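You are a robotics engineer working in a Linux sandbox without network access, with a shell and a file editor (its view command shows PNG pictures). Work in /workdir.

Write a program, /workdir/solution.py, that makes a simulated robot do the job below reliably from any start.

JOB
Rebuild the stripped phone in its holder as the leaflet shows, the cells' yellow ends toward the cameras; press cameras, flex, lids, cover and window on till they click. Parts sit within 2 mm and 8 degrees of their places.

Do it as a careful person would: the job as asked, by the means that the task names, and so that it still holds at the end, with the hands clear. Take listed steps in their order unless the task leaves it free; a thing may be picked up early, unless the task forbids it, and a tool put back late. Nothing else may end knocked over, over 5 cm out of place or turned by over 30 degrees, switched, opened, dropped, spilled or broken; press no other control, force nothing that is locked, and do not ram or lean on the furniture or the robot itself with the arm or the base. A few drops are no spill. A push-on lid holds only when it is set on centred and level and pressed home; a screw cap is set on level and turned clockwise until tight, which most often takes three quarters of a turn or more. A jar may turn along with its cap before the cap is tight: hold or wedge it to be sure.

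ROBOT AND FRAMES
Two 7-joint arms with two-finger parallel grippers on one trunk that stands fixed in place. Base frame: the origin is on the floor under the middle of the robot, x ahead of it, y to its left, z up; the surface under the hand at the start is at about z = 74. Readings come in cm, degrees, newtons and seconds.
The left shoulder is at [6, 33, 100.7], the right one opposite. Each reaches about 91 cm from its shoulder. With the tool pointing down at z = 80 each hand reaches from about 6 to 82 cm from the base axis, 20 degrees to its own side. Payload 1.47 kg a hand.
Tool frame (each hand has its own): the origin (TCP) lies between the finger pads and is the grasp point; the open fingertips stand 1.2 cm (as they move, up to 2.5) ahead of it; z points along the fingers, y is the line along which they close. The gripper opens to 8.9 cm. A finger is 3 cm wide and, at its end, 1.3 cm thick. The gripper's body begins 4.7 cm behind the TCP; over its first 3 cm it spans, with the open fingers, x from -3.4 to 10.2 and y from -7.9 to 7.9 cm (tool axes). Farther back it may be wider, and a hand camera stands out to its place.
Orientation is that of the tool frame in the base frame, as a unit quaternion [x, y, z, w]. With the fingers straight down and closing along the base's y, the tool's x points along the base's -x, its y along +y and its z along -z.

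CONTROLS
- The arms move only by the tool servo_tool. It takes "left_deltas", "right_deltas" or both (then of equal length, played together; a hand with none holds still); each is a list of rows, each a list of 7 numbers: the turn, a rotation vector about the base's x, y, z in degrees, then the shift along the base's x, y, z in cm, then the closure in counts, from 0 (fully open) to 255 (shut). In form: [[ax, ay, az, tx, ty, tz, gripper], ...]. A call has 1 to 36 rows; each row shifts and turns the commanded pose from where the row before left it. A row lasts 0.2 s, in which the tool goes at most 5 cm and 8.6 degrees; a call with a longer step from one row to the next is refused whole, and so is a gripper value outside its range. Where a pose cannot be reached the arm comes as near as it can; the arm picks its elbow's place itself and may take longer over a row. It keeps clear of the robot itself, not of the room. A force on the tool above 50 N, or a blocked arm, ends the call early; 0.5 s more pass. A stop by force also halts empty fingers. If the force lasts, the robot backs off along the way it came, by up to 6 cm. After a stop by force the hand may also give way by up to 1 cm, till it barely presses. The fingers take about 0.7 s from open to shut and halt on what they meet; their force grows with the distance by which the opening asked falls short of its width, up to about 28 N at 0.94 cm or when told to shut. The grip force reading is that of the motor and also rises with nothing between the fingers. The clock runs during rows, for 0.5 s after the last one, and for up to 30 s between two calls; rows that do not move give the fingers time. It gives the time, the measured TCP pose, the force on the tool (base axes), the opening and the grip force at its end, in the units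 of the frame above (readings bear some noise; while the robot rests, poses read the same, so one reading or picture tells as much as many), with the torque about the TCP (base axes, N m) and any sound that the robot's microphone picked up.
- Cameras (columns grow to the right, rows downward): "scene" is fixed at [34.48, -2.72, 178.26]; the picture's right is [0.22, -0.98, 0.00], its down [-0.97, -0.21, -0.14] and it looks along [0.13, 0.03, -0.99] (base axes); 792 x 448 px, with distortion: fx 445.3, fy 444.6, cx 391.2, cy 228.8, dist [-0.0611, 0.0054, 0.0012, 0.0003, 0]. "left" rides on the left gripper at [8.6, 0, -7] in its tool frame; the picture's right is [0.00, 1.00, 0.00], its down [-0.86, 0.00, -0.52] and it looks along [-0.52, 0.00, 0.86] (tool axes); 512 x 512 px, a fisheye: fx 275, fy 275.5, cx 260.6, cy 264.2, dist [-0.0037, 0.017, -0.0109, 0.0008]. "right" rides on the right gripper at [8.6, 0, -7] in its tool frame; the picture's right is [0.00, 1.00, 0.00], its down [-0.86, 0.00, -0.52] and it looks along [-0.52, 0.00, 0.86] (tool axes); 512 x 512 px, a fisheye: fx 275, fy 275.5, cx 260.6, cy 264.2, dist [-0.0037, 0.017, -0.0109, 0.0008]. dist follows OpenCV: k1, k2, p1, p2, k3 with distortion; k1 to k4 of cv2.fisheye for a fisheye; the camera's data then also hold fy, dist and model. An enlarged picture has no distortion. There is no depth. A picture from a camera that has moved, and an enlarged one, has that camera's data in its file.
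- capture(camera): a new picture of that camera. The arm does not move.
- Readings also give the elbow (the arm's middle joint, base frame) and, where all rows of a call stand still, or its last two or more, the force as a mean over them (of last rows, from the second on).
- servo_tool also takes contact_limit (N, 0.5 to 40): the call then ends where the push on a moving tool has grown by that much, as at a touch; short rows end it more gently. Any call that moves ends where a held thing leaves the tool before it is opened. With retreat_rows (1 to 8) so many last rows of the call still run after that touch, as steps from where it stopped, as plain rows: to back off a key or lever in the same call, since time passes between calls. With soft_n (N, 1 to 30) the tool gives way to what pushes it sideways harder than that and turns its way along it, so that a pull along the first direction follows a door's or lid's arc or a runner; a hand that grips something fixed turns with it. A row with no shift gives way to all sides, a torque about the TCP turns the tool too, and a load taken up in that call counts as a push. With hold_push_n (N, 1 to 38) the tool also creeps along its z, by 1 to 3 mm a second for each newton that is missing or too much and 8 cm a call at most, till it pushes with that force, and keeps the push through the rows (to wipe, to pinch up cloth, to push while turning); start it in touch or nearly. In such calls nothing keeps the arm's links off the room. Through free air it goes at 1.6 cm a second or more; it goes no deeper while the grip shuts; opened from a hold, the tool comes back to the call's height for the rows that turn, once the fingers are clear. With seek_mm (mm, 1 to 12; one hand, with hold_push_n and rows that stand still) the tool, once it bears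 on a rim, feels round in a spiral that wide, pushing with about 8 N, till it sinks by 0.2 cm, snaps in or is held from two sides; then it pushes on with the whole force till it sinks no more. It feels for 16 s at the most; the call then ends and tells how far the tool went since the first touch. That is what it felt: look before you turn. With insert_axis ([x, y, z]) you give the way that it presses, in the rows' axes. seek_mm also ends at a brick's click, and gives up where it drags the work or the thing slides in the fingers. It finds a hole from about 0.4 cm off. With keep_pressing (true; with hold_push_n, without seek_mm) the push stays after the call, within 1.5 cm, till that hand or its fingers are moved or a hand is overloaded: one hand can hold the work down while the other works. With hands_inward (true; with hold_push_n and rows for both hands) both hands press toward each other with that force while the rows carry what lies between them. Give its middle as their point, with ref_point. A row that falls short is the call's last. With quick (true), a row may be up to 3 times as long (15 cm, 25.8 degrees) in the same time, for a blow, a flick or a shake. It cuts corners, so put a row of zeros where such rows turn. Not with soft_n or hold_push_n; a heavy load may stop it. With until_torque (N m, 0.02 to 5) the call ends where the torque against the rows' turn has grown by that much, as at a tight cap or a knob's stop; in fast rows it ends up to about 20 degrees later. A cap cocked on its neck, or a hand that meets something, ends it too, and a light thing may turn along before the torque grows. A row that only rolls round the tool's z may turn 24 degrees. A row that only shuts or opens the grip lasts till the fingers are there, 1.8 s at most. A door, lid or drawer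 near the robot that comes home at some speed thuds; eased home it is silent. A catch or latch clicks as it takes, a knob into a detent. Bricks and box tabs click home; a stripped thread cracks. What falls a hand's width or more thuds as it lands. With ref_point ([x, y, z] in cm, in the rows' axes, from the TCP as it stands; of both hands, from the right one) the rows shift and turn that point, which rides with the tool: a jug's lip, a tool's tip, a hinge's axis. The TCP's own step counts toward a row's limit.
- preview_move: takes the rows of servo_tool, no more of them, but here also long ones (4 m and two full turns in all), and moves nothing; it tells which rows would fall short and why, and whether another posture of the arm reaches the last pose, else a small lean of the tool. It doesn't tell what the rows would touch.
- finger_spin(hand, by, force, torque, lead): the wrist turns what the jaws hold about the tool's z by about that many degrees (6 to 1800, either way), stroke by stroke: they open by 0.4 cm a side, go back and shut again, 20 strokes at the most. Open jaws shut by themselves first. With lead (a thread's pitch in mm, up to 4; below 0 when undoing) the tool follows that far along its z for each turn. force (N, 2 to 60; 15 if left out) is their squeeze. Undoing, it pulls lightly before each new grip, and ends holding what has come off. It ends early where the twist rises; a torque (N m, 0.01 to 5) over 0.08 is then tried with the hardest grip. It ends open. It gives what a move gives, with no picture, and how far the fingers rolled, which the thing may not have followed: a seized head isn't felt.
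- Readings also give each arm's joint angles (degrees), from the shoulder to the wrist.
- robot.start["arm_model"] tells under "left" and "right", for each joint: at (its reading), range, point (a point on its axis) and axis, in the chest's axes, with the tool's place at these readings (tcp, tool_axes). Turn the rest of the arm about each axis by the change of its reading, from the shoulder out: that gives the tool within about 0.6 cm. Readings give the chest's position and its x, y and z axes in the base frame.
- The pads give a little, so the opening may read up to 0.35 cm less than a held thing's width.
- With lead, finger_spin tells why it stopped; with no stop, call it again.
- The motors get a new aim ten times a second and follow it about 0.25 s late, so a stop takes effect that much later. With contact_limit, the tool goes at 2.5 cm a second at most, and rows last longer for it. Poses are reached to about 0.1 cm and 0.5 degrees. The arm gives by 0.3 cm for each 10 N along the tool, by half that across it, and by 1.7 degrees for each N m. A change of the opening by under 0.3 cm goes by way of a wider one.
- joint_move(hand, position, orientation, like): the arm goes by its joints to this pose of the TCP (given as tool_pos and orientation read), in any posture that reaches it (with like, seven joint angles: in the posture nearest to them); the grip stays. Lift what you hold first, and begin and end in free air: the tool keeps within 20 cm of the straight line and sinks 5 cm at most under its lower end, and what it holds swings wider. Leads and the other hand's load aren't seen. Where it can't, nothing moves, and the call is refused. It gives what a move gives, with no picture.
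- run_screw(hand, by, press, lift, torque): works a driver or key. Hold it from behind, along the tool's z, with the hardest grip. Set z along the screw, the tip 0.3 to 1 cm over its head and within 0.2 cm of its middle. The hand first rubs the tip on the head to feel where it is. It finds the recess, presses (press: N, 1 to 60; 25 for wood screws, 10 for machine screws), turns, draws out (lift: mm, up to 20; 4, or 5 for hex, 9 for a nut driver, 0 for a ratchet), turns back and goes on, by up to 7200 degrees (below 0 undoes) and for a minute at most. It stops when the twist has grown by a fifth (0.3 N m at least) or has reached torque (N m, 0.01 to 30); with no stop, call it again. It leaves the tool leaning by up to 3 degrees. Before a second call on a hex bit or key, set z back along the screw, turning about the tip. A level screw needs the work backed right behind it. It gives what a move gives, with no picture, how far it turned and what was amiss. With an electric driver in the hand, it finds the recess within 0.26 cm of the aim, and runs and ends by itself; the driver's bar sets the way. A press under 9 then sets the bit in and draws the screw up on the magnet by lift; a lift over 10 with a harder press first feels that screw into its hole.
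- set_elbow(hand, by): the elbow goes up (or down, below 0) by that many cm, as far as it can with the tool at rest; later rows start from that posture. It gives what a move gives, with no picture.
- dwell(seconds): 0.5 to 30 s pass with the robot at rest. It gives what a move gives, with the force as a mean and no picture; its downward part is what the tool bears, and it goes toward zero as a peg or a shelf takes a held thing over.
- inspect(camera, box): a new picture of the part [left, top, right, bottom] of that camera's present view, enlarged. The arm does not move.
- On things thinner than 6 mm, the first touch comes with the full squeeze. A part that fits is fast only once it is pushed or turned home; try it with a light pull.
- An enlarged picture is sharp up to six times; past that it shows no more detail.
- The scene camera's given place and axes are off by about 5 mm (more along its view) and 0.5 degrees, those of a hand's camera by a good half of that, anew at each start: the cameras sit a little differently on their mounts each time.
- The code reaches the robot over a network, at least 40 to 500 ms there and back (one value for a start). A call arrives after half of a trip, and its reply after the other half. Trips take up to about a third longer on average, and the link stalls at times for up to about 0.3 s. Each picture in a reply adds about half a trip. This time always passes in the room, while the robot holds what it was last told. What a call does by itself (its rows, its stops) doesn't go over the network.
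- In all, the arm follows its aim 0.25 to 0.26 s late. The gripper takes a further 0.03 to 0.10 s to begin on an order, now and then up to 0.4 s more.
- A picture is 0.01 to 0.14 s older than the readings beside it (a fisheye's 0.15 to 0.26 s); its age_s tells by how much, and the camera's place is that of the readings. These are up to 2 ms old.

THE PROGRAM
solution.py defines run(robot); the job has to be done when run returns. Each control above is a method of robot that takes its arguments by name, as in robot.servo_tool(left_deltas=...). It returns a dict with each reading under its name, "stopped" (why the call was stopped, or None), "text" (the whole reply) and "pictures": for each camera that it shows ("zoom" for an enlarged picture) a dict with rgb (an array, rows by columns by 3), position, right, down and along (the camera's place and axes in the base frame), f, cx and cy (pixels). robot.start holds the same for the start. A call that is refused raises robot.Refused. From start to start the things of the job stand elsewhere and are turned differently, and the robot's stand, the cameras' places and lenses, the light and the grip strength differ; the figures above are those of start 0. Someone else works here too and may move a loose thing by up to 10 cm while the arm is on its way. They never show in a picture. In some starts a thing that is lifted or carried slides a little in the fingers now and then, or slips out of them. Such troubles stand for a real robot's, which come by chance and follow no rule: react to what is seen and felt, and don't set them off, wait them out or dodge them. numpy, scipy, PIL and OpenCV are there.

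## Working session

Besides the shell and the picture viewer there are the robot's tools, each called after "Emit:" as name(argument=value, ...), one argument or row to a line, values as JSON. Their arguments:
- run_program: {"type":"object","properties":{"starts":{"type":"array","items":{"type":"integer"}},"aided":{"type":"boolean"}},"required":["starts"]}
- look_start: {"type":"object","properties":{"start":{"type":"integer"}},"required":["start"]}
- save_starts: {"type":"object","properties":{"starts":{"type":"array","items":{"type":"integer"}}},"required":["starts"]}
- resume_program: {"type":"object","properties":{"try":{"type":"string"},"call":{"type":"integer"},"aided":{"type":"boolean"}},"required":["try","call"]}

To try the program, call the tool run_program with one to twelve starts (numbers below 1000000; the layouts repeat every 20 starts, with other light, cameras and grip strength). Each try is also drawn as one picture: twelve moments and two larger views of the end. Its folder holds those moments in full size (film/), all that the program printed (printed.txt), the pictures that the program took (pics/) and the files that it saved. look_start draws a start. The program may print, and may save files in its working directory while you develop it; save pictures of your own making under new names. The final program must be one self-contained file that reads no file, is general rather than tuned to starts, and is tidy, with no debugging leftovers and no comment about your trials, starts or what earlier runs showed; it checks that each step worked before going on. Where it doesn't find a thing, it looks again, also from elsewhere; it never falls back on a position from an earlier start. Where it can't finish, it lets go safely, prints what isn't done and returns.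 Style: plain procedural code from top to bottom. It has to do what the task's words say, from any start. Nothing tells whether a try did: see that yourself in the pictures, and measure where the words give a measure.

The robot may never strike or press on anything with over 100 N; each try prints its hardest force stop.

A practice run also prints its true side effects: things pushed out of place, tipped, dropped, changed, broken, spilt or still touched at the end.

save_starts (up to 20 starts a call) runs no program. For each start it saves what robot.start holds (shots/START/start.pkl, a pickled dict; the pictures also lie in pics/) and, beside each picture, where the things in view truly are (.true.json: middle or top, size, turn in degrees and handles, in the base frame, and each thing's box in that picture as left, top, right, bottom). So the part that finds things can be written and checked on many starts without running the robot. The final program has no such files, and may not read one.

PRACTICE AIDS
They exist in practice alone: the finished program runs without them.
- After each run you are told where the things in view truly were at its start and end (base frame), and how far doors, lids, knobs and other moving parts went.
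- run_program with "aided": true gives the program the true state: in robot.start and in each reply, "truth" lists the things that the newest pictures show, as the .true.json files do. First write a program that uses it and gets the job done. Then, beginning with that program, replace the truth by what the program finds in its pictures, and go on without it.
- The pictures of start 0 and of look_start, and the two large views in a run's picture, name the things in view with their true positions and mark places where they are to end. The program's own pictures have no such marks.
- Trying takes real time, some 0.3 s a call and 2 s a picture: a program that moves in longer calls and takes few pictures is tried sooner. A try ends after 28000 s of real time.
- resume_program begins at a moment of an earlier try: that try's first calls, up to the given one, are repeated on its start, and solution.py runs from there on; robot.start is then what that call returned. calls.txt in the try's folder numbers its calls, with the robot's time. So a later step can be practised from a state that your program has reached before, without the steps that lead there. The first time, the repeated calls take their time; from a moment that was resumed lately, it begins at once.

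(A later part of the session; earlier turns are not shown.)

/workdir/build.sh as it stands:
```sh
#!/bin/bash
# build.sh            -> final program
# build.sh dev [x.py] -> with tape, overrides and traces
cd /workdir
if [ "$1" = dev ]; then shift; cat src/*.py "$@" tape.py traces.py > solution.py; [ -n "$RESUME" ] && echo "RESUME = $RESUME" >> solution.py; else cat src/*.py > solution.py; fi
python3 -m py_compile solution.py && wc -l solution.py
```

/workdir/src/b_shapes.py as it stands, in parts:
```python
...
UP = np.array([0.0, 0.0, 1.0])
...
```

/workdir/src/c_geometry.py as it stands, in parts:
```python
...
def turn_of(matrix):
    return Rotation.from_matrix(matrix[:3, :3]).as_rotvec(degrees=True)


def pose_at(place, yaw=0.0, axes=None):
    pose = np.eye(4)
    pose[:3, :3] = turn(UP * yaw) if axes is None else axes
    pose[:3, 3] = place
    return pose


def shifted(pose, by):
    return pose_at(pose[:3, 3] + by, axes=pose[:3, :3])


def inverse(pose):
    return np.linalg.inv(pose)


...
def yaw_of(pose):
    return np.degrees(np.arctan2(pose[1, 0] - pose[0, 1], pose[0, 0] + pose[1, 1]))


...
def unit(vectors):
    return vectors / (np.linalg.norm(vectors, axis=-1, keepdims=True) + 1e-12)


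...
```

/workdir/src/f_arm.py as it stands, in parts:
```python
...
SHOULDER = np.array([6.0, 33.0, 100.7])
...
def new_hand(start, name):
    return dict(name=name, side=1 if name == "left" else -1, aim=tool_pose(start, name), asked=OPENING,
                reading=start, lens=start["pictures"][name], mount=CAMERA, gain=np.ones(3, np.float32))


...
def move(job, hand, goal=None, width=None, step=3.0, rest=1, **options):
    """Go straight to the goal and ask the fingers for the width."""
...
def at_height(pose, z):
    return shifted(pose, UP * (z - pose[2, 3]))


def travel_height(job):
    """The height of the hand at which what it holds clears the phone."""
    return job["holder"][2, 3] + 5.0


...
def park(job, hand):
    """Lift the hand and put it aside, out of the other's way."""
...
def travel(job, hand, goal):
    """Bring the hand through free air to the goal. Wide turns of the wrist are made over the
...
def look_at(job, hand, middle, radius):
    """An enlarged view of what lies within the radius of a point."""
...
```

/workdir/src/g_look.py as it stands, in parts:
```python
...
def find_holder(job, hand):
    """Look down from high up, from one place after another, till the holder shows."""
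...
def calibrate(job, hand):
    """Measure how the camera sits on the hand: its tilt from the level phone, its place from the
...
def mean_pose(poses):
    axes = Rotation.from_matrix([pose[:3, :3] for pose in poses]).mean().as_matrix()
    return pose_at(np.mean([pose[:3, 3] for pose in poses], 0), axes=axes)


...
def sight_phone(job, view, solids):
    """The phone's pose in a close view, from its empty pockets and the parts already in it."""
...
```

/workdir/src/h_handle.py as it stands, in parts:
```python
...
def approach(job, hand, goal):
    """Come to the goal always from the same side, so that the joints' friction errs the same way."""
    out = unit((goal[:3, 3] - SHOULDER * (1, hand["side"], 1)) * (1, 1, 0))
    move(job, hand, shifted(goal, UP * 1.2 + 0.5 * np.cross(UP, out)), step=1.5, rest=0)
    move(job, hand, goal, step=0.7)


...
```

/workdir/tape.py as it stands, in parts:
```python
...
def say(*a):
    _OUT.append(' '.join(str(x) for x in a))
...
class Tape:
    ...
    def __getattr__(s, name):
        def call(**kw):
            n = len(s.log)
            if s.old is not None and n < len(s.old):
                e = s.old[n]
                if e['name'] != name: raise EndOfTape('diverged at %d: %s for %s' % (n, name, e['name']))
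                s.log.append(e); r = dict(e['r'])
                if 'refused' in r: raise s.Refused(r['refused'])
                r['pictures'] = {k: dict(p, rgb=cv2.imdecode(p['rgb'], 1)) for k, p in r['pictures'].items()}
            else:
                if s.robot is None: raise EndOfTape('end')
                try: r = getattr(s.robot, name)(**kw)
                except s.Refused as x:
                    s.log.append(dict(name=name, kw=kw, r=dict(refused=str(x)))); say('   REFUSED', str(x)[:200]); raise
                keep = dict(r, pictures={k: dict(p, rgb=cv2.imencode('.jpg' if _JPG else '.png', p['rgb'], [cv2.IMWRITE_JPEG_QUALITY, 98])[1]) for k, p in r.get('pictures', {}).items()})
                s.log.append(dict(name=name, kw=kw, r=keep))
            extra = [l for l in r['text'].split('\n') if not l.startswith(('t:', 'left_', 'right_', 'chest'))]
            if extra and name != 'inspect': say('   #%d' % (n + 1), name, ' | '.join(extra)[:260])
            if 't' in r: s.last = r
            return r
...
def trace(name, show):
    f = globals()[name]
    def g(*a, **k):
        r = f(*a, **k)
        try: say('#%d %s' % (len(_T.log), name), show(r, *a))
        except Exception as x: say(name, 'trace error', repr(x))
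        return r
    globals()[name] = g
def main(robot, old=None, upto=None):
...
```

Emit:
run_program(
  starts=[8],
)

```text
start 8: the program ran to its end; ended at 1565 s after 806 calls; force stops 0; side effects: none; picture: runs/016_start8/film.png
truly, at the start (base frame, cm): battery cell middle [26.3, 3.1, 74.3], turned 31.0 degrees; battery cell middle [45.6, 18.9, 74.3], turned 95.0 degrees; earpiece middle [56.9, 7.6, 74.3], turned -21.0 degrees; main board middle [43.2, 10.9, 74.3], turned 50.0 degrees; usb board middle [28.3, 17.7, 74.3], turned 99.0 degrees; loudspeaker middle [61.5, -0.2, 74.3], turned -93.0 degrees; vibration motor middle [28.0, -13.8, 74.3], turned -98.0 degrees; front camera middle [26.3, 25.3, 74.3], turned 8.0 degrees; wide camera middle [35.3, 4.8, 74.4], turned -17.0 degrees; zoom camera middle [40.3, 3.9, 74.4], turned 83.0 degrees; flex bridge middle [28.5, -30.7, 74.3], turned 123.0 degrees; copper shield lid middle [25.7, -4.1, 74.2], turned -13.0 degrees; speaker lid middle [57.2, -19.7, 74.2], turned -80.0 degrees; teal back cover middle [41.1, -24.9, 74.5], turned -50.0 degrees; camera window middle [34.4, 16.1, 74.2], turned 169.0 degrees; parts rest middle [53.5, -5.0, 74.5], turned -90.0 degrees
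truly, at the end (base frame, cm): battery cell middle [37.6, -3.6, 76.9], turned -90.0 degrees; battery cell middle [37.5, -6.4, 76.9], turned -90.0 degrees; earpiece middle [56.8, 7.2, 74.3], turned -21.0 degrees; main board middle [42.0, -5.9, 76.9], turned -90.0 degrees; usb board middle [33.5, -4.9, 76.9], turned -90.0 degrees; loudspeaker middle [27.7, -17.0, 74.3], turned -7.0 degrees; vibration motor middle [33.3, -3.0, 76.9], turned -145.0 degrees; front camera middle [44.1, -7.0, 76.9], turned -1.0 degrees; wide camera middle [43.8, -3.2, 77.0], turned 90.0 degrees; zoom camera middle [42.1, -3.2, 77.0], turned 0.0 degrees; flex bridge middle [28.9, -31.4, 74.5], turned -57.0 degrees; copper shield lid middle [25.7, -4.1, 74.2], turned -13.0 degrees; speaker lid middle [56.7, -19.8, 74.2], turned -79.0 degrees; teal back cover middle [41.1, -24.9, 74.5], turned -50.0 degrees; camera window middle [34.4, 16.1, 74.2], turned 169.0 degrees; parts rest middle [53.5, -5.0, 74.5], turned -90.0 degrees
Traceback (most recent call last):
  File "solution.py", line 1325, in main
    try: _run(_T)
         ~~~~^^^^
  File "solution.py", line 1260, in run
    install(job, seat)
    ~~~~~~~^^^^^^^^^^^
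  File "solution.py", line 1235, in install
    travel(job, plan["hand"], at_height(plan["take"]["point"], travel_height(job)))
                ~~~~^^^^^^^^
TypeError: 'NoneType' object is not subscriptable

cpu 56 calls 806 t 1564
```

```bash
cd /workdir; cut -c1-330 runs/016_start8/trace.txt | head -90
```

```text
   #5 servo_tool right joints allow a turn about the tool's z of: [280.0, -70.0]
   #9 servo_tool right joints allow a turn about the tool's z of: [180.0, -170.0]
#11 calibrate right [ 0.32  0.3  -0.11] [0.01 0.17 0.18] | ['[38.56 -5.09 76.57] y-0.0 t0.1', '[38.52 -4.99 76.65] y-0.0 t0.1']
   #17 servo_tool left joints allow a turn about the tool's z of: [90.0, -300.0]
   #21 servo_tool left joints allow a turn about the tool's z of: [180.0, -170.0]
#23 calibrate left [-0.13 -0.47 -0.26] [ 0.16  0.11 -0.29] | ['[38.42 -5.03 76.6 ] y0.1 t0.2', '[38.45 -4.97 76.66] y0.1 t0.2']
#58 survey earpiece 0.79 [56.9  7.6]; flex 0.72 [ 28.5 -30.7]; cover 0.71 [ 41.2 -25. ]; copper lid 0.68 [25.6 -4.1]; cell 0.67 [26.3  3.2]; speaker lid 0.67 [ 57.2 -19.7]; loudspeaker 0.66 [61.6 -0.4]; wide camera 0.65 [35.3  4.9]; zoom camera 0.63 [40.3  3.9]; rest 0.63 [53.5 -5.1]; window 0.63 [34.4 16.1]; motor 0.62 [ 28.  -
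#58 plan_fitting right take 180 put 180 off 0.00 w 2.4 room 0.88/0.34 depth 0.30 gap 0.00
   #61 servo_tool right joints allow a turn about the tool's z of: [240.0, -110.0]
#62 measure cell [26.28  3.   73.87] y120.9 t0.6 0.93 flat=True
#62 plan_fitting right take 180 put 180 off 0.00 w 2.4 room 0.40/0.34 depth 0.30 gap 0.00
   #64 servo_tool right joints allow a turn about the tool's z of: [280.0, -120.0]
   #65 servo_tool right joints allow a turn about the tool's z of: [280.0, -120.0]
   #67 servo_tool right joints allow a turn about the tool's z of: [280.0, -120.0]
   #68 servo_tool right joints allow a turn about the tool's z of: [280.0, -120.0]
#69 take [-0.   0.  -2.7] y-180.0 t0.6 w 2.40 f 24.3 depth 0.34
   #70 servo_tool right joints allow a turn about the tool's z of: [280.0, -120.0]
   #71 servo_tool right joints allow a turn about the tool's z of: [230.0, -110.0]
   #73 servo_tool right joints allow a turn about the tool's z of: [140.0, -260.0]
#74 sight_held [-0.95  1.31  0.36] y0.2 t0.1 | [ 0.02  0.01 -2.7 ] y-179.9 t0.2 0.78
   #75 servo_tool right joints allow a turn about the tool's z of: [130.0, -220.0]
   #76 servo_tool right joints allow a turn about the tool's z of: [140.0, -260.0]
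#77 sight_held [-0.92  1.4   0.5 ] y0.1 t0.2 | [ 0.03 -0.   -2.72] y-179.5 t0.4 0.79
   #78 servo_tool right joints allow a turn about the tool's z of: [130.0, -220.0]
   #79 servo_tool right joints allow a turn about the tool's z of: [140.0, -260.0]
#80 sight_held [-0.93  1.4   0.49] y0.2 t0.2 | [ 0.03  0.   -2.73] y-179.5 t0.4 0.80
   #81 servo_tool right joints allow a turn about the tool's z of: [130.0, -220.0]
   #82 servo_tool right joints allow a turn about the tool's z of: [140.0, -260.0]
#83 sight_held [-0.99  1.42  0.42] y0.1 t0.1 | [ 0.04  0.01 -2.74] y-179.5 t0.2 0.80
   #84 servo_tool right joints allow a turn about the tool's z of: [130.0, -220.0]
   #85 servo_tool right joints allow a turn about the tool's z of: [140.0, -260.0]
#86 sight_held [-0.99  1.31  0.48] y-0.2 t0.0 | [ 0.06  0.01 -2.75] y-179.8 t0.1 0.82
   #87 servo_tool right joints allow a turn about the tool's z of: [130.0, -220.0]
   #88 servo_tool right joints allow a turn about the tool's z of: [140.0, -260.0]
   #89 servo_tool right joints allow a turn about the tool's z of: [140.0, -260.0] | stopped in row 6 (right hand): the force on the tool changed by as much as was asked; the commanded pose now lies on the row's line, as far along as the tool got
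   touch [-0.1, -0.6, -0.9] [37.65, -3.53, 79.3]
#90 sight_held [-0.98  1.42  0.03] y0.0 t0.2 | [ 0.05  0.01 -2.76] y-179.6 t0.1 0.72
   #91 servo_tool right joints allow a turn about the tool's z of: [140.0, -260.0]
   #92 servo_tool right joints allow a turn about the tool's z of: [130.0, -260.0]
   #93 servo_tool right joints allow a turn about the tool's z of: [130.0, -220.0]
   #94 servo_tool right joints allow a turn about the tool's z of: [130.0, -220.0]
#95 sight_seated left cell [0.29 0.05 0.39] y-0.1 t2.9 0.93 0.93
#95 plan_fitting right take 270 put 270 off 0.00 w 5.4 room 0.39/0.34 depth 0.30 gap 0.00
   #97 servo_tool right joints allow a turn about the tool's z of: [50.0, -340.0]
#98 measure cell [45.54 18.93 73.88] y-174.9 t0.6 0.84 flat=True
#98 plan_fitting right take 270 put 270 off 0.00 w 5.4 room 0.41/0.34 depth 0.30 gap 0.00
   #100 servo_tool right joints allow a turn about the tool's z of: [50.0, -340.0]
   #101 servo_tool right joints allow a turn about the tool's z of: [60.0, -340.0]
   #103 servo_tool right joints allow a turn about the tool's z of: [60.0, -340.0]
   #104 servo_tool right joints allow a turn about the tool's z of: [60.0, -340.0]
#105 take [-0.01 -0.   -2.59] y90.0 t0.5 w 5.40 f 23.3 depth 0.16
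   #106 servo_tool right joints allow a turn about the tool's z of: [60.0, -340.0]
   #107 servo_tool right joints allow a turn about the tool's z of: [50.0, -340.0]
   #109 servo_tool right joints allow a turn about the tool's z of: [230.0, -130.0]
#110 sight_held [-1.02 -1.37  0.45] y-0.2 t0.9 | [-0.02 -0.01 -2.6 ] y89.9 t0.7 0.76
   #111 servo_tool right joints allow a turn about the tool's z of: [220.0, -130.0]
   #112 servo_tool right joints allow a turn about the tool's z of: [230.0, -130.0]
#113 sight_held [-0.88 -1.38  0.4 ] y-0.1 t1.0 | [-0.01 -0.01 -2.6 ] y90.0 t0.9 0.74
   #114 servo_tool right joints allow a turn about the tool's z of: [220.0, -120.0]
   #115 servo_tool right joints allow a turn about the tool's z of: [230.0, -130.0]
#116 sight_held [-0.91 -1.39  0.47] y0.3 t1.1 | [-0.02 -0.01 -2.6 ] y90.0 t0.9 0.75
   #117 servo_tool right joints allow a turn about the tool's z of: [220.0, -130.0]
   #118 servo_tool right joints allow a turn about the tool's z of: [230.0, -130.0]
#119 sight_held [-1.07 -1.39  0.49] y-0.3 t1.1 | [-0.01 -0.01 -2.6 ] y89.9 t0.9 0.76
   #120 servo_tool right joints allow a turn about the tool's z of: [220.0, -120.0]
   #121 servo_tool right joints allow a turn about the tool's z of: [230.0, -130.0]
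#122 sight_held [-0.91 -1.36  0.46] y0.3 t1.1 | [-0.01 -0.01 -2.6 ] y90.0 t1.0 0.75
   #123 servo_tool right joints allow a turn about the tool's z of: [220.0, -130.0]
   #124 servo_tool right joints allow a turn about the tool's z of: [230.0, -130.0]
   #125 servo_tool right joints allow a turn about the tool's z of: [230.0, -130.0] | stopped in row 7 (right hand): the force on the tool changed by as much as was asked; the commanded pose now lies on the row's line, as far along as the tool got
   touch [-0.8, -0.2, -0.7] [37.51, -6.46, 79.22]
#126 sight_held [-0.89 -1.38  0.04] y0.3 t1.1 | [-0.02 -0.01 -2.6 ] y90.0 t1.0 0.69
   #127 servo_tool right joints allow a turn about the tool's z of: [230.0, -130.0]
   #128 servo_tool right joints allow a turn about the tool's z of: [230.0, -130.0]
   #129 servo_tool right joints allow a turn about the tool's z of: [220.0, -120.0]
   #130 servo_tool right joints allow a turn about the tool's z of: [220.0, -120.0]
#131 sight_seated right cell [-0.04  0.01  0.02] y0.1 t1.2 0.93 0.86
#131 plan_fitting right take 270 put 270 off 0.00 w 0.9 room 0.49/0.29 depth 0.26 gap 0.00
   #133 servo_tool right joints allow a turn about the tool's z of: [220.0, -170.0]
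#134 measure front camera [26.3  25.16 74.  ] y8.1 t0.0 0.95 flat=True
#134 plan_fitting right take 270 put 270 off 0.00 w 0.9 room 0.48/0.29 depth 0.26 gap 0.00
   #136 servo_tool right joints allow a turn about the tool's z of: [230.0, -170.0]
   #137 servo_tool right joints allow a turn about the tool's z of: [230.0, -170.0]
   #139 servo_tool right joints allow a turn about the tool's z of: [230.0, -170.0]
   #140 servo_tool right joints allow a turn about the tool's z of: [230.0, -170.0]
#141 take [ 0.06  0.11 -2.74] y90.3 t0.1 w 0.91 f 28.0 depth 0.24
   #142 servo_tool right joints allow a turn about the tool's z of: [230.0, -170.0]
   #143 servo_tool right joints allow a turn about the tool's z of: [230.0, -170.0]
   #145 servo_tool right joints allow a turn about the tool's z of: [270.0, -160.0]
#146 sight_held [ 5.43 -2.06  0.43] y0.4 t0.5 | [ 0.07  0.01 -2.74] y90.8 t0.3 0.78
```

```bash
cd /workdir && python3 - <<'E'
s=open('tape.py').read()
s=s.replace("if not l.startswith(('t:', 'left_', 'right_', 'chest'))]","if not l.startswith(('t:', 'left_', 'right_', 'chest')) and 'joints allow a turn' not in l]\n            extra = [l.replace('the force on the tool changed by as much as was asked; the commanded pose now lies on the row\\'s line, as far along as the tool got', 'TOUCH').replace(' (right hand)', '').replace(' (left hand)', '') for l in extra]")
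open('tape.py','w').write(s)
E
cat > replay.py <<'E'
import sys,os
src=open('/workdir/solution.py' if len(sys.argv)<3 or sys.argv[2]=='new' else sys.argv[1]+'/solution.py').read()
exec(compile(src,'solution.py','exec'))
main(None,sys.argv[1],int(sys.argv[3]) if len(sys.argv)>3 else None)
open('/workdir/tmp/trace.txt','w').write('\n'.join(_OUT)+'\n')
E
sed -e "s/\(right\|left\) joints allow a turn about the tool's z of: \[[^]]*\]//" -e "s/the force on the tool changed.*tool got/TOUCH/" -e 's/ (right hand)//' runs/016_start8/trace.txt | grep -v 'servo_tool *$' > tmp/tr.txt; awk 'NR>30' tmp/tr.txt | grep -v plan_fitting | cut -c1-200 | head -150
```

```text
#134 measure front camera [26.3  25.16 74.  ] y8.1 t0.0 0.95 flat=True
#141 take [ 0.06  0.11 -2.74] y90.3 t0.1 w 0.91 f 28.0 depth 0.24
#146 sight_held [ 5.43 -2.06  0.43] y0.4 t0.5 | [ 0.07  0.01 -2.74] y90.8 t0.3 0.78
#149 sight_held [ 5.45 -2.05  0.43] y0.2 t0.7 | [ 0.07  0.   -2.74] y91.2 t0.5 0.79
#152 sight_held [ 5.62 -2.1   0.56] y0.4 t0.8 | [ 0.07  0.   -2.74] y91.4 t0.6 0.81
#155 sight_held [ 5.54 -2.09  0.42] y0.0 t0.6 | [ 0.07  0.   -2.74] y91.5 t0.8 0.81
#158 sight_held [ 5.54 -2.03  0.47] y0.2 t0.6 | [ 0.07  0.   -2.74] y91.6 t0.9 0.82
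   #159 servo_tool  | heard: snap | stopped in row 7: TOUCH
   touch [-0.3, -1.8, 0.2] [44.1, -7.01, 79.33]
#160 sight_held [ 5.55 -2.24 -0.1 ] y0.1 t0.9 | [ 0.07 -0.   -2.74] y91.6 t1.1 0.73
   #161 servo_tool  | stopped in row 5: TOUCH
   press [-0.2, -1.7, 0.1] [44.09, -7.01, 79.33]
   #162 servo_tool  | stopped in row 8: TOUCH
   press [-0.1, -0.8, -0.4] [44.09, -7.02, 79.33]
#163 sight_held [ 5.53 -2.21 -0.11] y0.2 t0.8 | [ 0.07 -0.   -2.74] y91.6 t1.0 0.73
#168 sight_seated front camera [-0.01  0.    0.06] y-1.4 t0.4 0.97 0.94
#172 measure earpiece [57.01  7.53 74.  ] y69.0 t0.0 0.99 flat=True
#178 take None w 0.00 f 22.2
#184 measure earpiece [56.7   7.13 74.01] y69.1 t0.0 0.33 flat=True
#237 search earpiece
#242 measure earpiece [45.02 18.77 73.29] y7.4 t2.7 0.00 flat=False
#280 search earpiece
#284 measure earpiece [26.21  3.71 73.31] y120.2 t3.0 0.00 flat=False
#332 search earpiece
#336 measure usb board [28.39 17.7  74.06] y-171.0 t0.0 0.92 flat=True
#343 take [-0.34  0.01 -2.85] y-179.6 t0.0 w 0.98 f 27.4 depth 0.14
#348 sight_held [-5.13  0.13  0.53] y-0.4 t0.1 | [-0.33 -0.01 -2.86] y179.8 t0.1 0.76
#351 sight_held [-5.05  0.14  0.32] y-0.6 t0.1 | [-0.32 -0.01 -2.87] y179.7 t0.0 0.73
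   #352 servo_tool  | stopped in row 6: TOUCH
   touch [-0.2, -0.4, -0.5] [33.11, -4.79, 79.54]
#353 sight_held [-4.88  0.22  0.28] y-0.5 t0.1 | [-0.31 -0.01 -2.88] y179.7 t0.1 0.72
#358 sight_seated usb board [0.08 0.   0.09] y-0.1 t2.2 0.95 0.94
#361 measure main board [43.21 10.83 73.99] y140.0 t0.0 0.93 flat=True
#368 take [-0.04 -0.29 -2.75] y-179.8 t0.1 w 1.87 f 25.1 depth 0.29
#373 sight_held [ 3.37 -0.97  0.45] y0.2 t0.4 | [-0.03 -0.3  -2.77] y-179.7 t0.4 0.69
#376 sight_held [ 3.61 -0.96  0.39] y-0.3 t0.6 | [-0.01 -0.3  -2.78] y-179.7 t0.5 0.72
#379 sight_held [ 3.39 -0.96  0.48] y0.3 t0.7 | [ 0.  -0.3 -2.8] y-179.7 t0.7 0.71
#382 sight_held [ 3.42 -0.92  0.45] y-0.3 t0.8 | [ 0.01 -0.3  -2.81] y-179.8 t0.7 0.72
#385 sight_held [ 3.39 -0.97  0.45] y0.1 t0.9 | [ 0.02 -0.3  -2.82] y-179.9 t0.8 0.71
   #388 servo_tool  | stopped in row 6: TOUCH
   touch [0.5, -0.5, -0.2] [41.98, -6.22, 79.45]
#389 sight_held [ 3.49 -0.94  0.11] y0.1 t0.9 | [ 0.03 -0.3  -2.83] y-179.9 t0.9 0.73
#394 sight_seated main board [ 0.   -0.01 -0.01] y-0.2 t0.4 0.96 0.84
#397 measure zoom camera [40.3   3.84 74.04] y83.4 t0.0 0.98 flat=True
#404 take [ 0.14  0.   -2.84] y179.8 t0.0 w 1.16 f 24.2 depth 0.35
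#409 sight_held [3.54 1.81 0.43] y-0.1 t0.2 | [ 0.14  0.   -2.84] y179.6 t0.1 0.83
   #410 servo_tool  | stopped in row 7: TOUCH
   touch [-0.3, 0.6, 0.8] [42.2, -3.2, 79.57]
#411 sight_held [3.55 1.84 0.08] y-0.2 t0.2 | [ 0.15  0.   -2.84] y179.5 t0.1 0.81
   #412 servo_tool  | heard: snap | stopped in row 5: TOUCH
   press [1.2, 1.1, 1.1] [42.15, -3.1, 79.44]
   #413 servo_tool  | stopped in row 10: TOUCH
   press [0.2, -0.3, 1.2] [42.16, -3.1, 79.44]
#414 sight_held [ 3.49  1.83 -0.02] y-0.7 t0.2 | [ 0.15  0.   -2.85] y179.4 t0.2 0.83
#419 sight_seated zoom camera [-0.    0.01  0.03] y0.2 t0.2 0.98 0.90
#422 measure wide camera [35.32  4.77 74.02] y73.4 t0.0 0.93 flat=True
#429 take [-0.93  0.01 -2.84] y179.4 t0.2 w 1.51 f 20.8 depth 0.35
#434 sight_held [5.14 1.82 0.39] y-179.6 t0.4 | [-0.93  0.01 -2.85] y179.6 t0.2 0.83
#437 sight_held [5.28 1.79 0.52] y-179.9 t0.3 | [-0.92  0.01 -2.86] y179.8 t0.2 0.80
#440 sight_held [5.29 1.81 0.42] y-179.8 t0.3 | [-0.91  0.01 -2.87] y179.9 t0.1 0.82
#443 sight_held [5.31 1.79 0.37] y180.0 t0.2 | [-0.91  0.01 -2.88] y180.0 t0.1 0.82
#446 sight_held [5.21 1.88 0.54] y179.9 t0.2 | [-0.91  0.01 -2.88] y179.9 t0.1 0.82
   #449 servo_tool  | heard: snap | stopped in row 7: TOUCH
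   touch [0.7, -0.5, -1.0] [44.72, -3.24, 79.44]
#450 sight_held [ 5.3   1.82 -0.01] y-180.0 t0.1 | [-0.91  0.01 -2.88] y-179.9 t0.1 0.76
   #451 servo_tool  | stopped in row 8: TOUCH
   press [0.7, 1.2, -0.2] [44.72, -3.23, 79.44]
   #452 servo_tool  | stopped in row 11: TOUCH
   press [-0.5, 0.5, -0.4] [44.72, -3.23, 79.44]
#453 sight_held [ 5.31  1.82 -0.01] y-179.9 t0.1 | [-0.91  0.01 -2.88] y-179.9 t0.1 0.76
#458 sight_seated wide camera [ 0.02 -0.    0.03] y-0.0 t0.4 0.94 0.94
#461 measure motor [ 28.1  -13.86  74.02] y1.5 t0.1 0.98 flat=True
#467 take None w 0.16 f 0.1
#473 measure motor [ 27.4  -13.22  74.  ] y-0.2 t0.1 0.98 flat=True
#480 take [-0.21  0.   -2.78] y135.1 t0.2 w 1.08 f 20.6 depth 0.21
#485 sight_held [-5.13  1.93  0.59] y-44.7 t0.4 | [-0.21 -0.   -2.78] y135.1 t0.3 0.77
#488 sight_held [-5.23  1.98  0.38] y-44.7 t0.5 | [-0.21  0.   -2.78] y135.1 t0.4 0.80
   #489 servo_tool  | stopped in row 5: TOUCH
   touch [-0.3, 0.1, 0.4] [32.97, -3.09, 79.69]
#490 sight_held [-5.22  2.01  0.21] y-44.6 t0.6 | [-0.21 -0.01 -2.78] y135.1 t0.5 0.79
#494 sight_seated motor [-0.01  0.02  0.03] y-0.0 t1.5 0.94 0.90
#498 measure loudspeaker [61.61 -0.27 74.03] y-3.4 t0.2 0.93 flat=True
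#505 take [-0.29  0.   -2.87] y-0.1 t0.0 w 1.43 f 23.9 depth 0.13
   #509 joint_move stopped: the held thing left the tool; the commanded pose is now the measured one
#560 search loudspeaker
#612 search loudspeaker
#664 search loudspeaker
#668 measure flex [ 28.56 -30.78  74.02] y32.9 t1.2 0.98 flat=True
#674 take None w 0.01 f 21.9
#680 measure flex [ 28.74 -31.45  74.72] y33.7 t7.4 0.60 flat=False
#686 take None w 0.00 f 22.8
#692 measure flex [ 29.23 -31.11  74.39] y33.9 t15.5 0.42 flat=False
#732 search flex
#737 measure flex [ 29.56 -31.33  73.96] y40.0 t0.1 0.16 flat=True
#777 search flex
#782 measure speaker lid [ 57.12 -19.64  74.11] y9.7 t0.1 0.96 flat=True
   #788 servo_tool  | stopped in row 3: the held thing left the tool; the commanded pose is now the measured one
#788 take None w 1.33 f 0.5
#794 measure speaker lid [ 56.92 -19.75  74.11] y9.6 t0.1 0.96 flat=True
#800 take None w 1.32 f 0.3
#806 measure speaker lid [ 56.72 -19.78  74.13] y10.5 t0.1 0.96 flat=True
Traceback (most recent call last):
  File "solution.py", line 1325, in main
    try: _run(_T)
         ~~~~^^^^
  File "solution.py", line 1260, in run
    install(job, seat)
    ~~~~~~~^^^^^^^^^^^
  File "solution.py", line 1235, in install
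    travel(job, plan["hand"], at_height(plan["take"]["point"], travel_height(job)))
                ~~~~^^^^^^^^
TypeError: 'NoneType' object is not subscriptable

cpu 56 calls 806 t 1564
```

```bash
cd /workdir && cat > exp2.py <<'E'
def run(robot):
    right, left = new_hand(robot.start, "right"), new_hand(robot.start, "left")
    job = dict(robot=robot, hands=[right, left], busy=None, holder=None, filled=[], loose=[])
    park(job, left)
    job["holder"] = find_holder(job, right)
    h = mean_pose(calibrate(job, right)); job["holder"] = pose_at(h[:3, 3], yaw_of(h))
    hand = right
    G = pose_at(job["holder"][:3, 3] + (0, 0, 3.4), -90)
    out = unit((G[:3, 3] - SHOULDER * (1, -1, 1)) * (1, 1, 0)); B = np.array([out, np.cross(UP, out), UP])
    def obs(tag):
        v = look_at(job, hand, job["holder"][:3, 3] + (0, 2, 0), 4.5)
        ph, sh = sight_phone(job, v, [])
        true = job["holder"] @ inverse(ph) @ v["hand"]
        say('%-6s' % tag, 'cmd', B @ (hand["aim"] - G)[:3, 3], 'err', (B @ (true - hand["aim"])[:3, 3]).round(2), 'read', B @ (v["hand"] - true)[:3, 3], 'rot', turn_of(v["hand"] @ inverse(hand["aim"])), hand["reading"]["right_joint angles"], '%.2f' % sh)
    travel(job, hand, at_height(G, travel_height(job))); move(job, hand, G, 3.0); obs('first')
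    for i in range(6): approach(job, hand, G); obs('appr')
    for i in range(2): move(job, hand, rest=5); obs('still')
    for ax in range(3):
        for sgn, n in ((1, 6), (-1, 8)):
            for i in range(n): move(job, hand, shifted(hand["aim"], B[ax] * sgn * .05)); obs('%s%+d' % ('rtz'[ax], sgn))
        move(job, hand, G)
    move(job, hand, shifted(G, UP * 1.6)); obs('up')
    for i in range(8): move(job, hand, shifted(hand["aim"], -UP * .2), step=.1); obs('down')
    for i in range(5):
        move(job, hand, shifted(G, UP * 1.2)); move(job, hand, G, step=.1); obs('slow')
    for i in range(5):
        move(job, hand, shifted(G, UP * 1.2)); move(job, hand, G, step=1.5); obs('fast')
E
./build.sh dev exp2.py
```

```text
1361 solution.py
```

Emit:
run_program(
  starts=[8],
)

```text
start 8: the program ran to its end; ended at 217 s after 171 calls; force stops 0; side effects: none; picture: runs/017_start8/film.png
truly, at the start (base frame, cm): battery cell middle [26.3, 3.1, 74.3], turned 31.0 degrees; battery cell middle [45.6, 18.9, 74.3], turned 95.0 degrees; earpiece middle [56.9, 7.6, 74.3], turned -21.0 degrees; main board middle [43.2, 10.9, 74.3], turned 50.0 degrees; usb board middle [28.3, 17.7, 74.3], turned 99.0 degrees; loudspeaker middle [61.5, -0.2, 74.3], turned -93.0 degrees; vibration motor middle [28.0, -13.8, 74.3], turned -98.0 degrees; front camera middle [26.3, 25.3, 74.3], turned 8.0 degrees; wide camera middle [35.3, 4.8, 74.4], turned -17.0 degrees; zoom camera middle [40.3, 3.9, 74.4], turned 83.0 degrees; flex bridge middle [28.5, -30.7, 74.3], turned 123.0 degrees; copper shield lid middle [25.7, -4.1, 74.2], turned -13.0 degrees; speaker lid middle [57.2, -19.7, 74.2], turned -80.0 degrees; teal back cover middle [41.1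, -24.9, 74.5], turned -50.0 degrees; camera window middle [34.4, 16.1, 74.2], turned 169.0 degrees; parts rest middle [53.5, -5.0, 74.5], turned -90.0 degrees
truly, at the end (base frame, cm): battery cell middle [26.3, 3.1, 74.3], turned 31.0 degrees; battery cell middle [45.6, 18.9, 74.3], turned 95.0 degrees; earpiece middle [56.9, 7.6, 74.3], turned -21.0 degrees; main board middle [43.2, 10.9, 74.3], turned 50.0 degrees; usb board middle [28.3, 17.7, 74.3], turned 99.0 degrees; loudspeaker middle [61.5, -0.2, 74.3], turned -93.0 degrees; vibration motor middle [28.0, -13.8, 74.3], turned -98.0 degrees; front camera middle [26.3, 25.3, 74.3], turned 8.0 degrees; wide camera middle [35.3, 4.8, 74.4], turned -17.0 degrees; zoom camera middle [40.3, 3.9, 74.4], turned 83.0 degrees; flex bridge middle [28.5, -30.7, 74.3], turned 123.0 degrees; copper shield lid middle [25.7, -4.1, 74.2], turned -13.0 degrees; speaker lid middle [57.2, -19.7, 74.2], turned -80.0 degrees; teal back cover middle [41.1, -24.9, 74.5], turned -50.0 degrees; camera window middle [34.4, 16.1, 74.2], turned 169.0 degrees; parts rest middle [53.5, -5.0, 74.5], turned -90.0 degrees
cpu 6 calls 171 t 216
```

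```bash
cd /workdir; cut -c1-200 runs/017_start8/trace.txt | tr -s ' '
```

```text
#11 calibrate right [ 0.31 0.29 -0.12] [0.06 0.1 0.22] | ['[38.58 -5.11 76.61] y0.1 t0.1', '[38.54 -5.02 76.57] y0.0 t0.1']
first cmd [0. 0. 0.] err [ 0.04 -0.05 -0.12] read [0.05 0.03 0.01] rot [-0.02 -0.33 0.11] [40.2, 9.2, 0.5, 137.2, -0.5, 33.5, -48.9] 0.87
appr cmd [0. 0. 0.] err [-0.07 -0.01 -0.05] read [-0.04 0.14 0. ] rot [-0.01 -0.32 0.16] [40.1, 8.9, 0.7, 137.4, -0.6, 33.5, -48.8] 0.91
appr cmd [0. 0. 0.] err [-0.04 -0.09 -0.05] read [0.03 0.02 0.06] rot [ 0. -0.26 0.2 ] [39.9, 8.9, 0.8, 137.3, -0.6, 33.5, -48.9] 0.88
appr cmd [0. 0. 0.] err [-0.08 -0.04 -0.05] read [0.03 0.01 0.1 ] rot [-0.01 -0.25 0.12] [39.8, 8.9, 1.0, 137.4, -0.6, 33.5, -48.8] 0.89
appr cmd [0. 0. 0.] err [-0.14 -0.07 -0.14] read [0.03 0.08 0.02] rot [-0.07 -0.25 0.08] [39.5, 9.0, 1.1, 137.6, -0.7, 33.4, -48.8] 0.89
appr cmd [0. 0. 0.] err [-0.07 -0.02 -0.16] read [ 0.06 -0.03 0.01] rot [-0.05 -0.23 0.12] [39.4, 9.1, 1.3, 137.4, -0.7, 33.4, -48.7] 0.86
appr cmd [0. 0. 0.] err [-0.04 -0.1 -0.04] read [0.01 0.05 0.02] rot [-0.03 -0.3 0.17] [39.2, 8.9, 1.5, 137.3, -0.8, 33.6, -48.8] 0.88
still cmd [0. 0. 0.] err [-0.04 -0.09 -0.03] read [-0. 0.04 0.02] rot [-0.03 -0.3 0.17] [39.2, 8.9, 1.4, 137.3, -0.8, 33.6, -48.8] 0.89
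still cmd [0. 0. 0.] err [-0.04 -0.09 -0.03] read [-0. 0.04 0.02] rot [-0.03 -0.3 0.17] [39.2, 8.9, 1.5, 137.3, -0.8, 33.6, -48.8] 0.89
r+1 cmd [ 0.05 -0. 0. ] err [-0.09 -0.09 -0.03] read [-0. 0.03 0.02] rot [-0.03 -0.3 0.17] [39.2, 8.9, 1.5, 137.3, -0.8, 33.6, -48.8] 0.88
r+1 cmd [ 0.1 -0. 0. ] err [-0.14 -0.09 -0.03] read [-0. 0.04 0.02] rot [-0.03 -0.3 0.17] [39.2, 8.9, 1.4, 137.3, -0.8, 33.6, -48.8] 0.88
r+1 cmd [ 0.15 -0. 0. ] err [-0.09 -0.1 -0.03] read [-0.01 0.07 0.07] rot [-0.02 -0.32 0.13] [39.2, 9.1, 1.4, 137.1, -0.8, 33.6, -48.8] 0.89
r+1 cmd [ 0.2 -0. 0. ] err [-0.14 -0.1 -0.03] read [-0.01 0.07 0.06] rot [-0.02 -0.32 0.13] [39.2, 9.1, 1.4, 137.1, -0.8, 33.6, -48.8] 0.90
r+1 cmd [ 0.25 -0. 0. ] err [-0.07 -0.02 -0.03] read [-0.03 0.04 0.02] rot [ 0.01 -0.27 0.11] [39.3, 9.3, 1.5, 136.9, -0.8, 33.7, -48.6] 0.87
r+1 cmd [ 0.3 -0. 0. ] err [-0.03 -0.03 -0.03] read [ 0.04 0.03 -0.05] rot [-0.02 -0.31 0.11] [39.3, 9.4, 1.5, 136.7, -0.8, 33.8, -48.7] 0.86
r-1 cmd [ 0.25 -0. 0. ] err [ 0.02 -0.03 -0.03] read [ 0.03 0.04 -0.05] rot [-0.02 -0.31 0.11] [39.3, 9.4, 1.5, 136.7, -0.8, 33.8, -48.7] 0.86
r-1 cmd [ 0.2 -0. 0. ] err [-0.02 -0.01 -0.03] read [ 0.04 0.03 -0.01] rot [-0.04 -0.34 0.16] [39.3, 9.2, 1.5, 136.9, -0.8, 33.7, -48.6] 0.88
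r-1 cmd [ 0.15 -0. 0. ] err [ 0.01 -0.12 -0.02] read [0.01 0.03 0.04] rot [ 0.02 -0.31 0.1 ] [39.2, 9.2, 1.5, 136.9, -0.8, 33.7, -48.8] 0.88
r-1 cmd [ 0.1 -0. 0. ] err [-0.02 -0. -0.02] read [0.06 0.03 0.05] rot [-0.03 -0.3 0.12] [39.3, 9.1, 1.5, 137.1, -0.8, 33.6, -48.6] 0.86
r-1 cmd [ 0.05 -0. 0. ] err [ 0.02 -0.1 -0.03] read [-0.02 0.06 -0.01] rot [-0.04 -0.3 0.17] [39.2, 9.1, 1.5, 137.1, -0.8, 33.6, -48.8] 0.88
r-1 cmd [0. 0. 0.] err [-0.03 -0.09 -0.03] read [-0.02 0.07 -0.01] rot [-0.02 -0.29 0.11] [39.2, 8.9, 1.5, 137.3, -0.8, 33.6, -48.8] 0.88
r-1 cmd [-0.05 0. 0. ] err [-0.08 -0.08 -0.03] read [0.03 0.07 0.02] rot [ 0.01 -0.29 0.18] [39.2, 8.8, 1.5, 137.6, -0.8, 33.5, -48.7] 0.88
r-1 cmd [-0.1 0. 0. ] err [-0.13 -0.06 -0.12] read [-0.03 -0.01 0.09] rot [-0.02 -0.32 0.15] [39.2, 8.8, 1.5, 137.8, -0.8, 33.3, -48.7] 0.90
t+1 cmd [0. 0.05 0. ] err [-0.07 -0.03 -0.03] read [0. 0.1 0.06] rot [ 0.01 -0.29 0.14] [39.2, 8.9, 1.6, 137.4, -0.8, 33.5, -48.6] 0.87
t+1 cmd [0. 0.1 0. ] err [-0.07 -0.08 -0.03] read [-0. 0.1 0.06] rot [ 0.01 -0.29 0.14] [39.2, 8.9, 1.6, 137.4, -0.8, 33.5, -48.6] 0.90
t+1 cmd [0. 0.15 0. ] err [-0.06 -0.04 -0.04] read [ 0.04 -0.01 0.02] rot [ 0. -0.26 0.08] [39.3, 8.9, 1.6, 137.4, -0.8, 33.6, -48.4] 0.88
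t+1 cmd [0. 0.2 0. ] err [-0.05 -0.08 -0.04] read [ 0.04 -0.02 0.02] rot [ 0. -0.26 0.08] [39.3, 8.9, 1.6, 137.4, -0.8, 33.6, -48.4] 0.86
t+1 cmd [0. 0.25 0. ] err [-0.04 -0.03 -0.04] read [-0.02 0.12 -0.05] rot [ 0.04 -0.25 0.14] [39.4, 8.9, 1.7, 137.3, -0.9, 33.6, -48.3] 0.85
t+1 cmd [0. 0.3 0. ] err [-0.04 -0.08 -0.04] read [-0.03 0.12 -0.05] rot [ 0.04 -0.25 0.14] [39.4, 8.9, 1.7, 137.3, -0.9, 33.6, -48.3] 0.85
t-1 cmd [0. 0.25 0. ] err [-0.04 -0.03 -0.04] read [-0.03 0.12 -0.05] rot [ 0.04 -0.25 0.14] [39.4, 8.9, 1.7, 137.3, -0.9, 33.6, -48.3] 0.85
t-1 cmd [0. 0.2 0. ] err [-0.06 -0.07 -0.03] read [ 0.04 -0.03 0.07] rot [ 0.01 -0.36 0.13] [39.3, 8.9, 1.7, 137.4, -0.8, 33.6, -48.4] 0.86
t-1 cmd [0. 0.15 0. ] err [-0.06 -0.02 -0.03] read [ 0.04 -0.02 0.07] rot [ 0.01 -0.35 0.13] [39.3, 8.9, 1.7, 137.4, -0.8, 33.6, -48.4] 0.88
t-1 cmd [0. 0.1 0. ] err [-0.06 -0.07 -0.03] read [0.01 0.09 0.04] rot [-0.01 -0.25 0.12] [39.2, 8.9, 1.6, 137.4, -0.8, 33.5, -48.6] 0.90
t-1 cmd [0. 0.05 0. ] err [-0.06 -0.02 -0.03] read [0.01 0.1 0.04] rot [-0.01 -0.25 0.11] [39.2, 8.9, 1.6, 137.4, -0.8, 33.5, -48.6] 0.87
t-1 cmd [0. 0. 0.] err [-0.08 -0.07 -0.04] read [0.01 0. 0.02] rot [ 0. -0.3 0.14] [39.1, 8.9, 1.6, 137.4, -0.8, 33.5, -48.7] 0.88
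t-1 cmd [-0. -0.05 0. ] err [-0.08 -0.02 -0.04] read [0.02 0.01 0.02] rot [ 0. -0.3 0.14] [39.1, 8.9, 1.6, 137.4, -0.8, 33.5, -48.7] 0.88
t-1 cmd [-0. -0.1 0. ] err [-0.09 -0.07 -0.03] read [-0. 0.07 0.04] rot [ 0.02 -0.33 0.15] [39.0, 8.8, 1.5, 137.5, -0.8, 33.5, -48.9] 0.89
z+1 cmd [0. 0. 0.05] err [-0.16 0.05 0.02] read [-0.04 0.05 0.11] rot [-0.01 -0.33 0.1 ] [39.2, 8.6, 1.7, 137.6, -0.8, 33.6, -48.6] 0.89
z+1 cmd [0. 0. 0.1] err [-0.17 0.05 -0.04] read [-0.05 0.06 0.11] rot [-0.02 -0.33 0.1 ] [39.2, 8.6, 1.7, 137.6, -0.8, 33.6, -48.6] 0.89
z+1 cmd [0. 0. 0.15] err [-0.07 0.03 -0.09] read [ 0.01 -0.01 0.01] rot [ 0.06 -0.3 0.11] [39.2, 8.8, 1.7, 137.4, -0.8, 33.7, -48.6] 0.89
z+1 cmd [0. 0. 0.2] err [-0.07 0.03 -0.04] read [-0.03 0.02 0.04] rot [ 0.01 -0.3 0.1 ] [39.2, 8.6, 1.7, 137.4, -0.8, 33.9, -48.6] 0.89
z+1 cmd [0. 0. 0.25] err [-0.07 0.03 -0.09] read [-0.03 0.01 0.03] rot [ 0.01 -0.3 0.1 ] [39.2, 8.6, 1.7, 137.4, -0.8, 33.9, -48.6] 0.89
z+1 cmd [0. 0. 0.3] err [-0.06 0.03 -0.03] read [0.02 0.02 0.02] rot [ 0.05 -0.27 0.14] [39.2, 8.4, 1.7, 137.3, -0.8, 34.0, -48.6] 0.90
z-1 cmd [0. 0. 0.25] err [-0.06 0.03 0.01] read [0.02 0.02 0.01] rot [ 0.05 -0.27 0.14] [39.2, 8.5, 1.7, 137.3, -0.8, 34.0, -48.6] 0.89
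z-1 cmd [0. 0. 0.2] err [-0.07 0.03 -0.04] read [-0.03 0.1 0.04] rot [-0.05 -0.29 0.1 ] [39.2, 8.6, 1.7, 137.4, -0.8, 33.9, -48.6] 0.89
z-1 cmd [0. 0. 0.15] err [-0.06 0.04 0.01] read [-0.03 0.1 0.04] rot [-0.05 -0.29 0.1 ] [39.2, 8.6, 1.7, 137.3, -0.8, 33.9, -48.6] 0.88
z-1 cmd [0. 0. 0.1] err [-0.09 -0.07 -0.05] read [ 0.02 -0.01 0.05] rot [ 0.01 -0.33 0.12] [39.1, 8.7, 1.6, 137.4, -0.8, 33.7, -48.7] 0.89
z-1 cmd [0. 0. 0.05] err [-0.08 -0.07 0.01] read [ 0.01 -0.01 0.04] rot [ 0.02 -0.33 0.12] [39.1, 8.7, 1.6, 137.4, -0.8, 33.7, -48.7] 0.91
z-1 cmd [0. 0. 0.] err [-0.08 -0.07 0.06] read [ 0.02 -0.01 0.04] rot [ 0.02 -0.33 0.12] [39.1, 8.7, 1.6, 137.4, -0.8, 33.7, -48.7] 0.89
z-1 cmd [ 0. 0. -0.05] err [-0.07 -0.04 -0.04] read [-0.05 0.01 0.05] rot [ 0. -0.3 0.12] [39.1, 9.0, 1.7, 137.4, -0.8, 33.5, -48.7] 0.89
z-1 cmd [ 0. 0. -0.1] err [-0.06 -0.04 0.02] read [-0.05 0.02 0.05] rot [ 0.01 -0.31 0.12] [39.1, 9.0, 1.7, 137.4, -0.8, 33.5, -48.7] 0.87
up cmd [0. 0. 1.6] err [-0.11 -0.04 -0.02] read [-0.02 -0.01 0.04] rot [-0.03 -0.26 0.12] [38.9, 6.5, 1.8, 137.1, -0.7, 36.2, -48.8] 0.88
down cmd [0. 0. 1.4] err [-0.11 -0.04 -0.05] read [-0.04 0.05 -0.02] rot [-0.01 -0.25 0.14] [38.9, 6.8, 1.8, 137.1, -0.7, 35.9, -48.8] 0.90
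down cmd [0. 0. 1.2] err [-0.1 -0.04 -0.04] read [ 0.03 -0.02 -0.02] rot [ 0.01 -0.27 0.12] [38.9, 7.1, 1.8, 137.2, -0.7, 35.5, -48.7] 0.91
down cmd [0. 0. 1.] err [-0.04 -0.04 -0.04] read [-0.02 0.02 -0.01] rot [-0.03 -0.31 0.08] [38.9, 7.5, 1.8, 137.1, -0.8, 35.3, -48.7] 0.90
down cmd [0. 0. 0.8] err [-0.12 -0.02 -0.1 ] read [0.07 0.06 0.03] rot [-0.06 -0.34 0.13] [38.9, 7.7, 1.9, 137.3, -0.8, 34.7, -48.7] 0.90
down cmd [0. 0. 0.6] err [-0.09 -0.03 -0.14] read [0.05 0.03 0.09] rot [-0.03 -0.31 0.11] [38.9, 8.1, 1.9, 137.3, -0.8, 34.3, -48.7] 0.90
down cmd [0. 0. 0.4] err [-0.13 -0.02 -0.17] read [-0.02 0.11 0.2 ] rot [ 0.01 -0.3 0.09] [38.9, 8.4, 1.9, 137.5, -0.9, 33.9, -48.6] 0.89
down cmd [0. 0. 0.2] err [-0.1 0.07 -0.12] read [-0.01 -0.07 0.08] rot [-0.03 -0.25 0.13] [39.0, 8.7, 1.9, 137.4, -0.9, 33.7, -48.5] 0.88
down cmd [ 0. 0. -0.] err [-0.13 -0.03 -0.13] read [-0.01 0.1 0.12] rot [-0. -0.28 0.11] [38.8, 8.9, 1.9, 137.6, -0.9, 33.4, -48.6] 0.87
slow cmd [0. 0. 0.] err [-0.08 -0.03 -0.09] read [0.06 0.05 0.12] rot [-0. -0.28 0.12] [38.7, 9.0, 2.1, 137.4, -1.0, 33.5, -48.6] 0.88
slow cmd [0. 0. 0.] err [-0.04 -0.06 -0.01] read [-0.02 0.06 -0.03] rot [ 0.02 -0.3 0.09] [38.5, 8.9, 2.2, 137.3, -1.0, 33.6, -48.6] 0.88
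slow cmd [0. 0. 0.] err [-0.1 -0.08 -0.01] read [ 0.01 0.05 -0.06] rot [ 0.02 -0.3 0.09] [38.3, 8.8, 2.4, 137.5, -1.0, 33.6, -48.6] 0.90
slow cmd [0. 0. 0.] err [-0.07 -0.07 -0.03] read [ 0.02 -0. -0.05] rot [ 0.02 -0.3 0.09] [38.2, 8.9, 2.5, 137.4, -1.1, 33.6, -48.5] 0.88
slow cmd [0. 0. 0.] err [-0.11 -0.1 0.06] read [0.05 0.06 0.02] rot [-0.03 -0.28 0.08] [38.0, 8.7, 2.7, 137.5, -1.1, 33.7, -48.6] 0.89
fast cmd [0. 0. 0.] err [-0.23 -0.12 0.04] read [0.12 0.05 0.01] rot [-0.08 -0.24 0.09] [37.8, 8.5, 2.8, 137.7, -1.1, 33.6, -48.6] 0.89
fast cmd [0. 0. 0.] err [-0.17 -0.12 0.05] read [-0. 0.06 0.04] rot [-0.07 -0.25 0.09] [37.6, 8.6, 3.0, 137.6, -1.2, 33.7, -48.5] 0.89
fast cmd [0. 0. 0.] err [-0.05 -0.14 -0.04] read [ 0.04 0.09 -0.01] rot [ 0.01 -0.3 0.04] [37.5, 8.9, 3.1, 137.3, -1.3, 33.6, -48.5] 0.89
fast cmd [0. 0. 0.] err [ 0. -0.09 0.07] read [ 0.09 0.08 -0.04] rot [ 0.01 -0.24 0.11] [37.3, 8.9, 3.3, 137.2, -1.3, 33.8, -48.4] 0.91
fast cmd [0. 0. 0.] err [ 0.03 -0.18 0.02] read [-0. 0.04 0.05] rot [ 0.03 -0.29 0.15] [37.1, 9.0, 3.4, 137.2, -1.3, 33.7, -48.5] 0.91
cpu 6 calls 171 t 216
```

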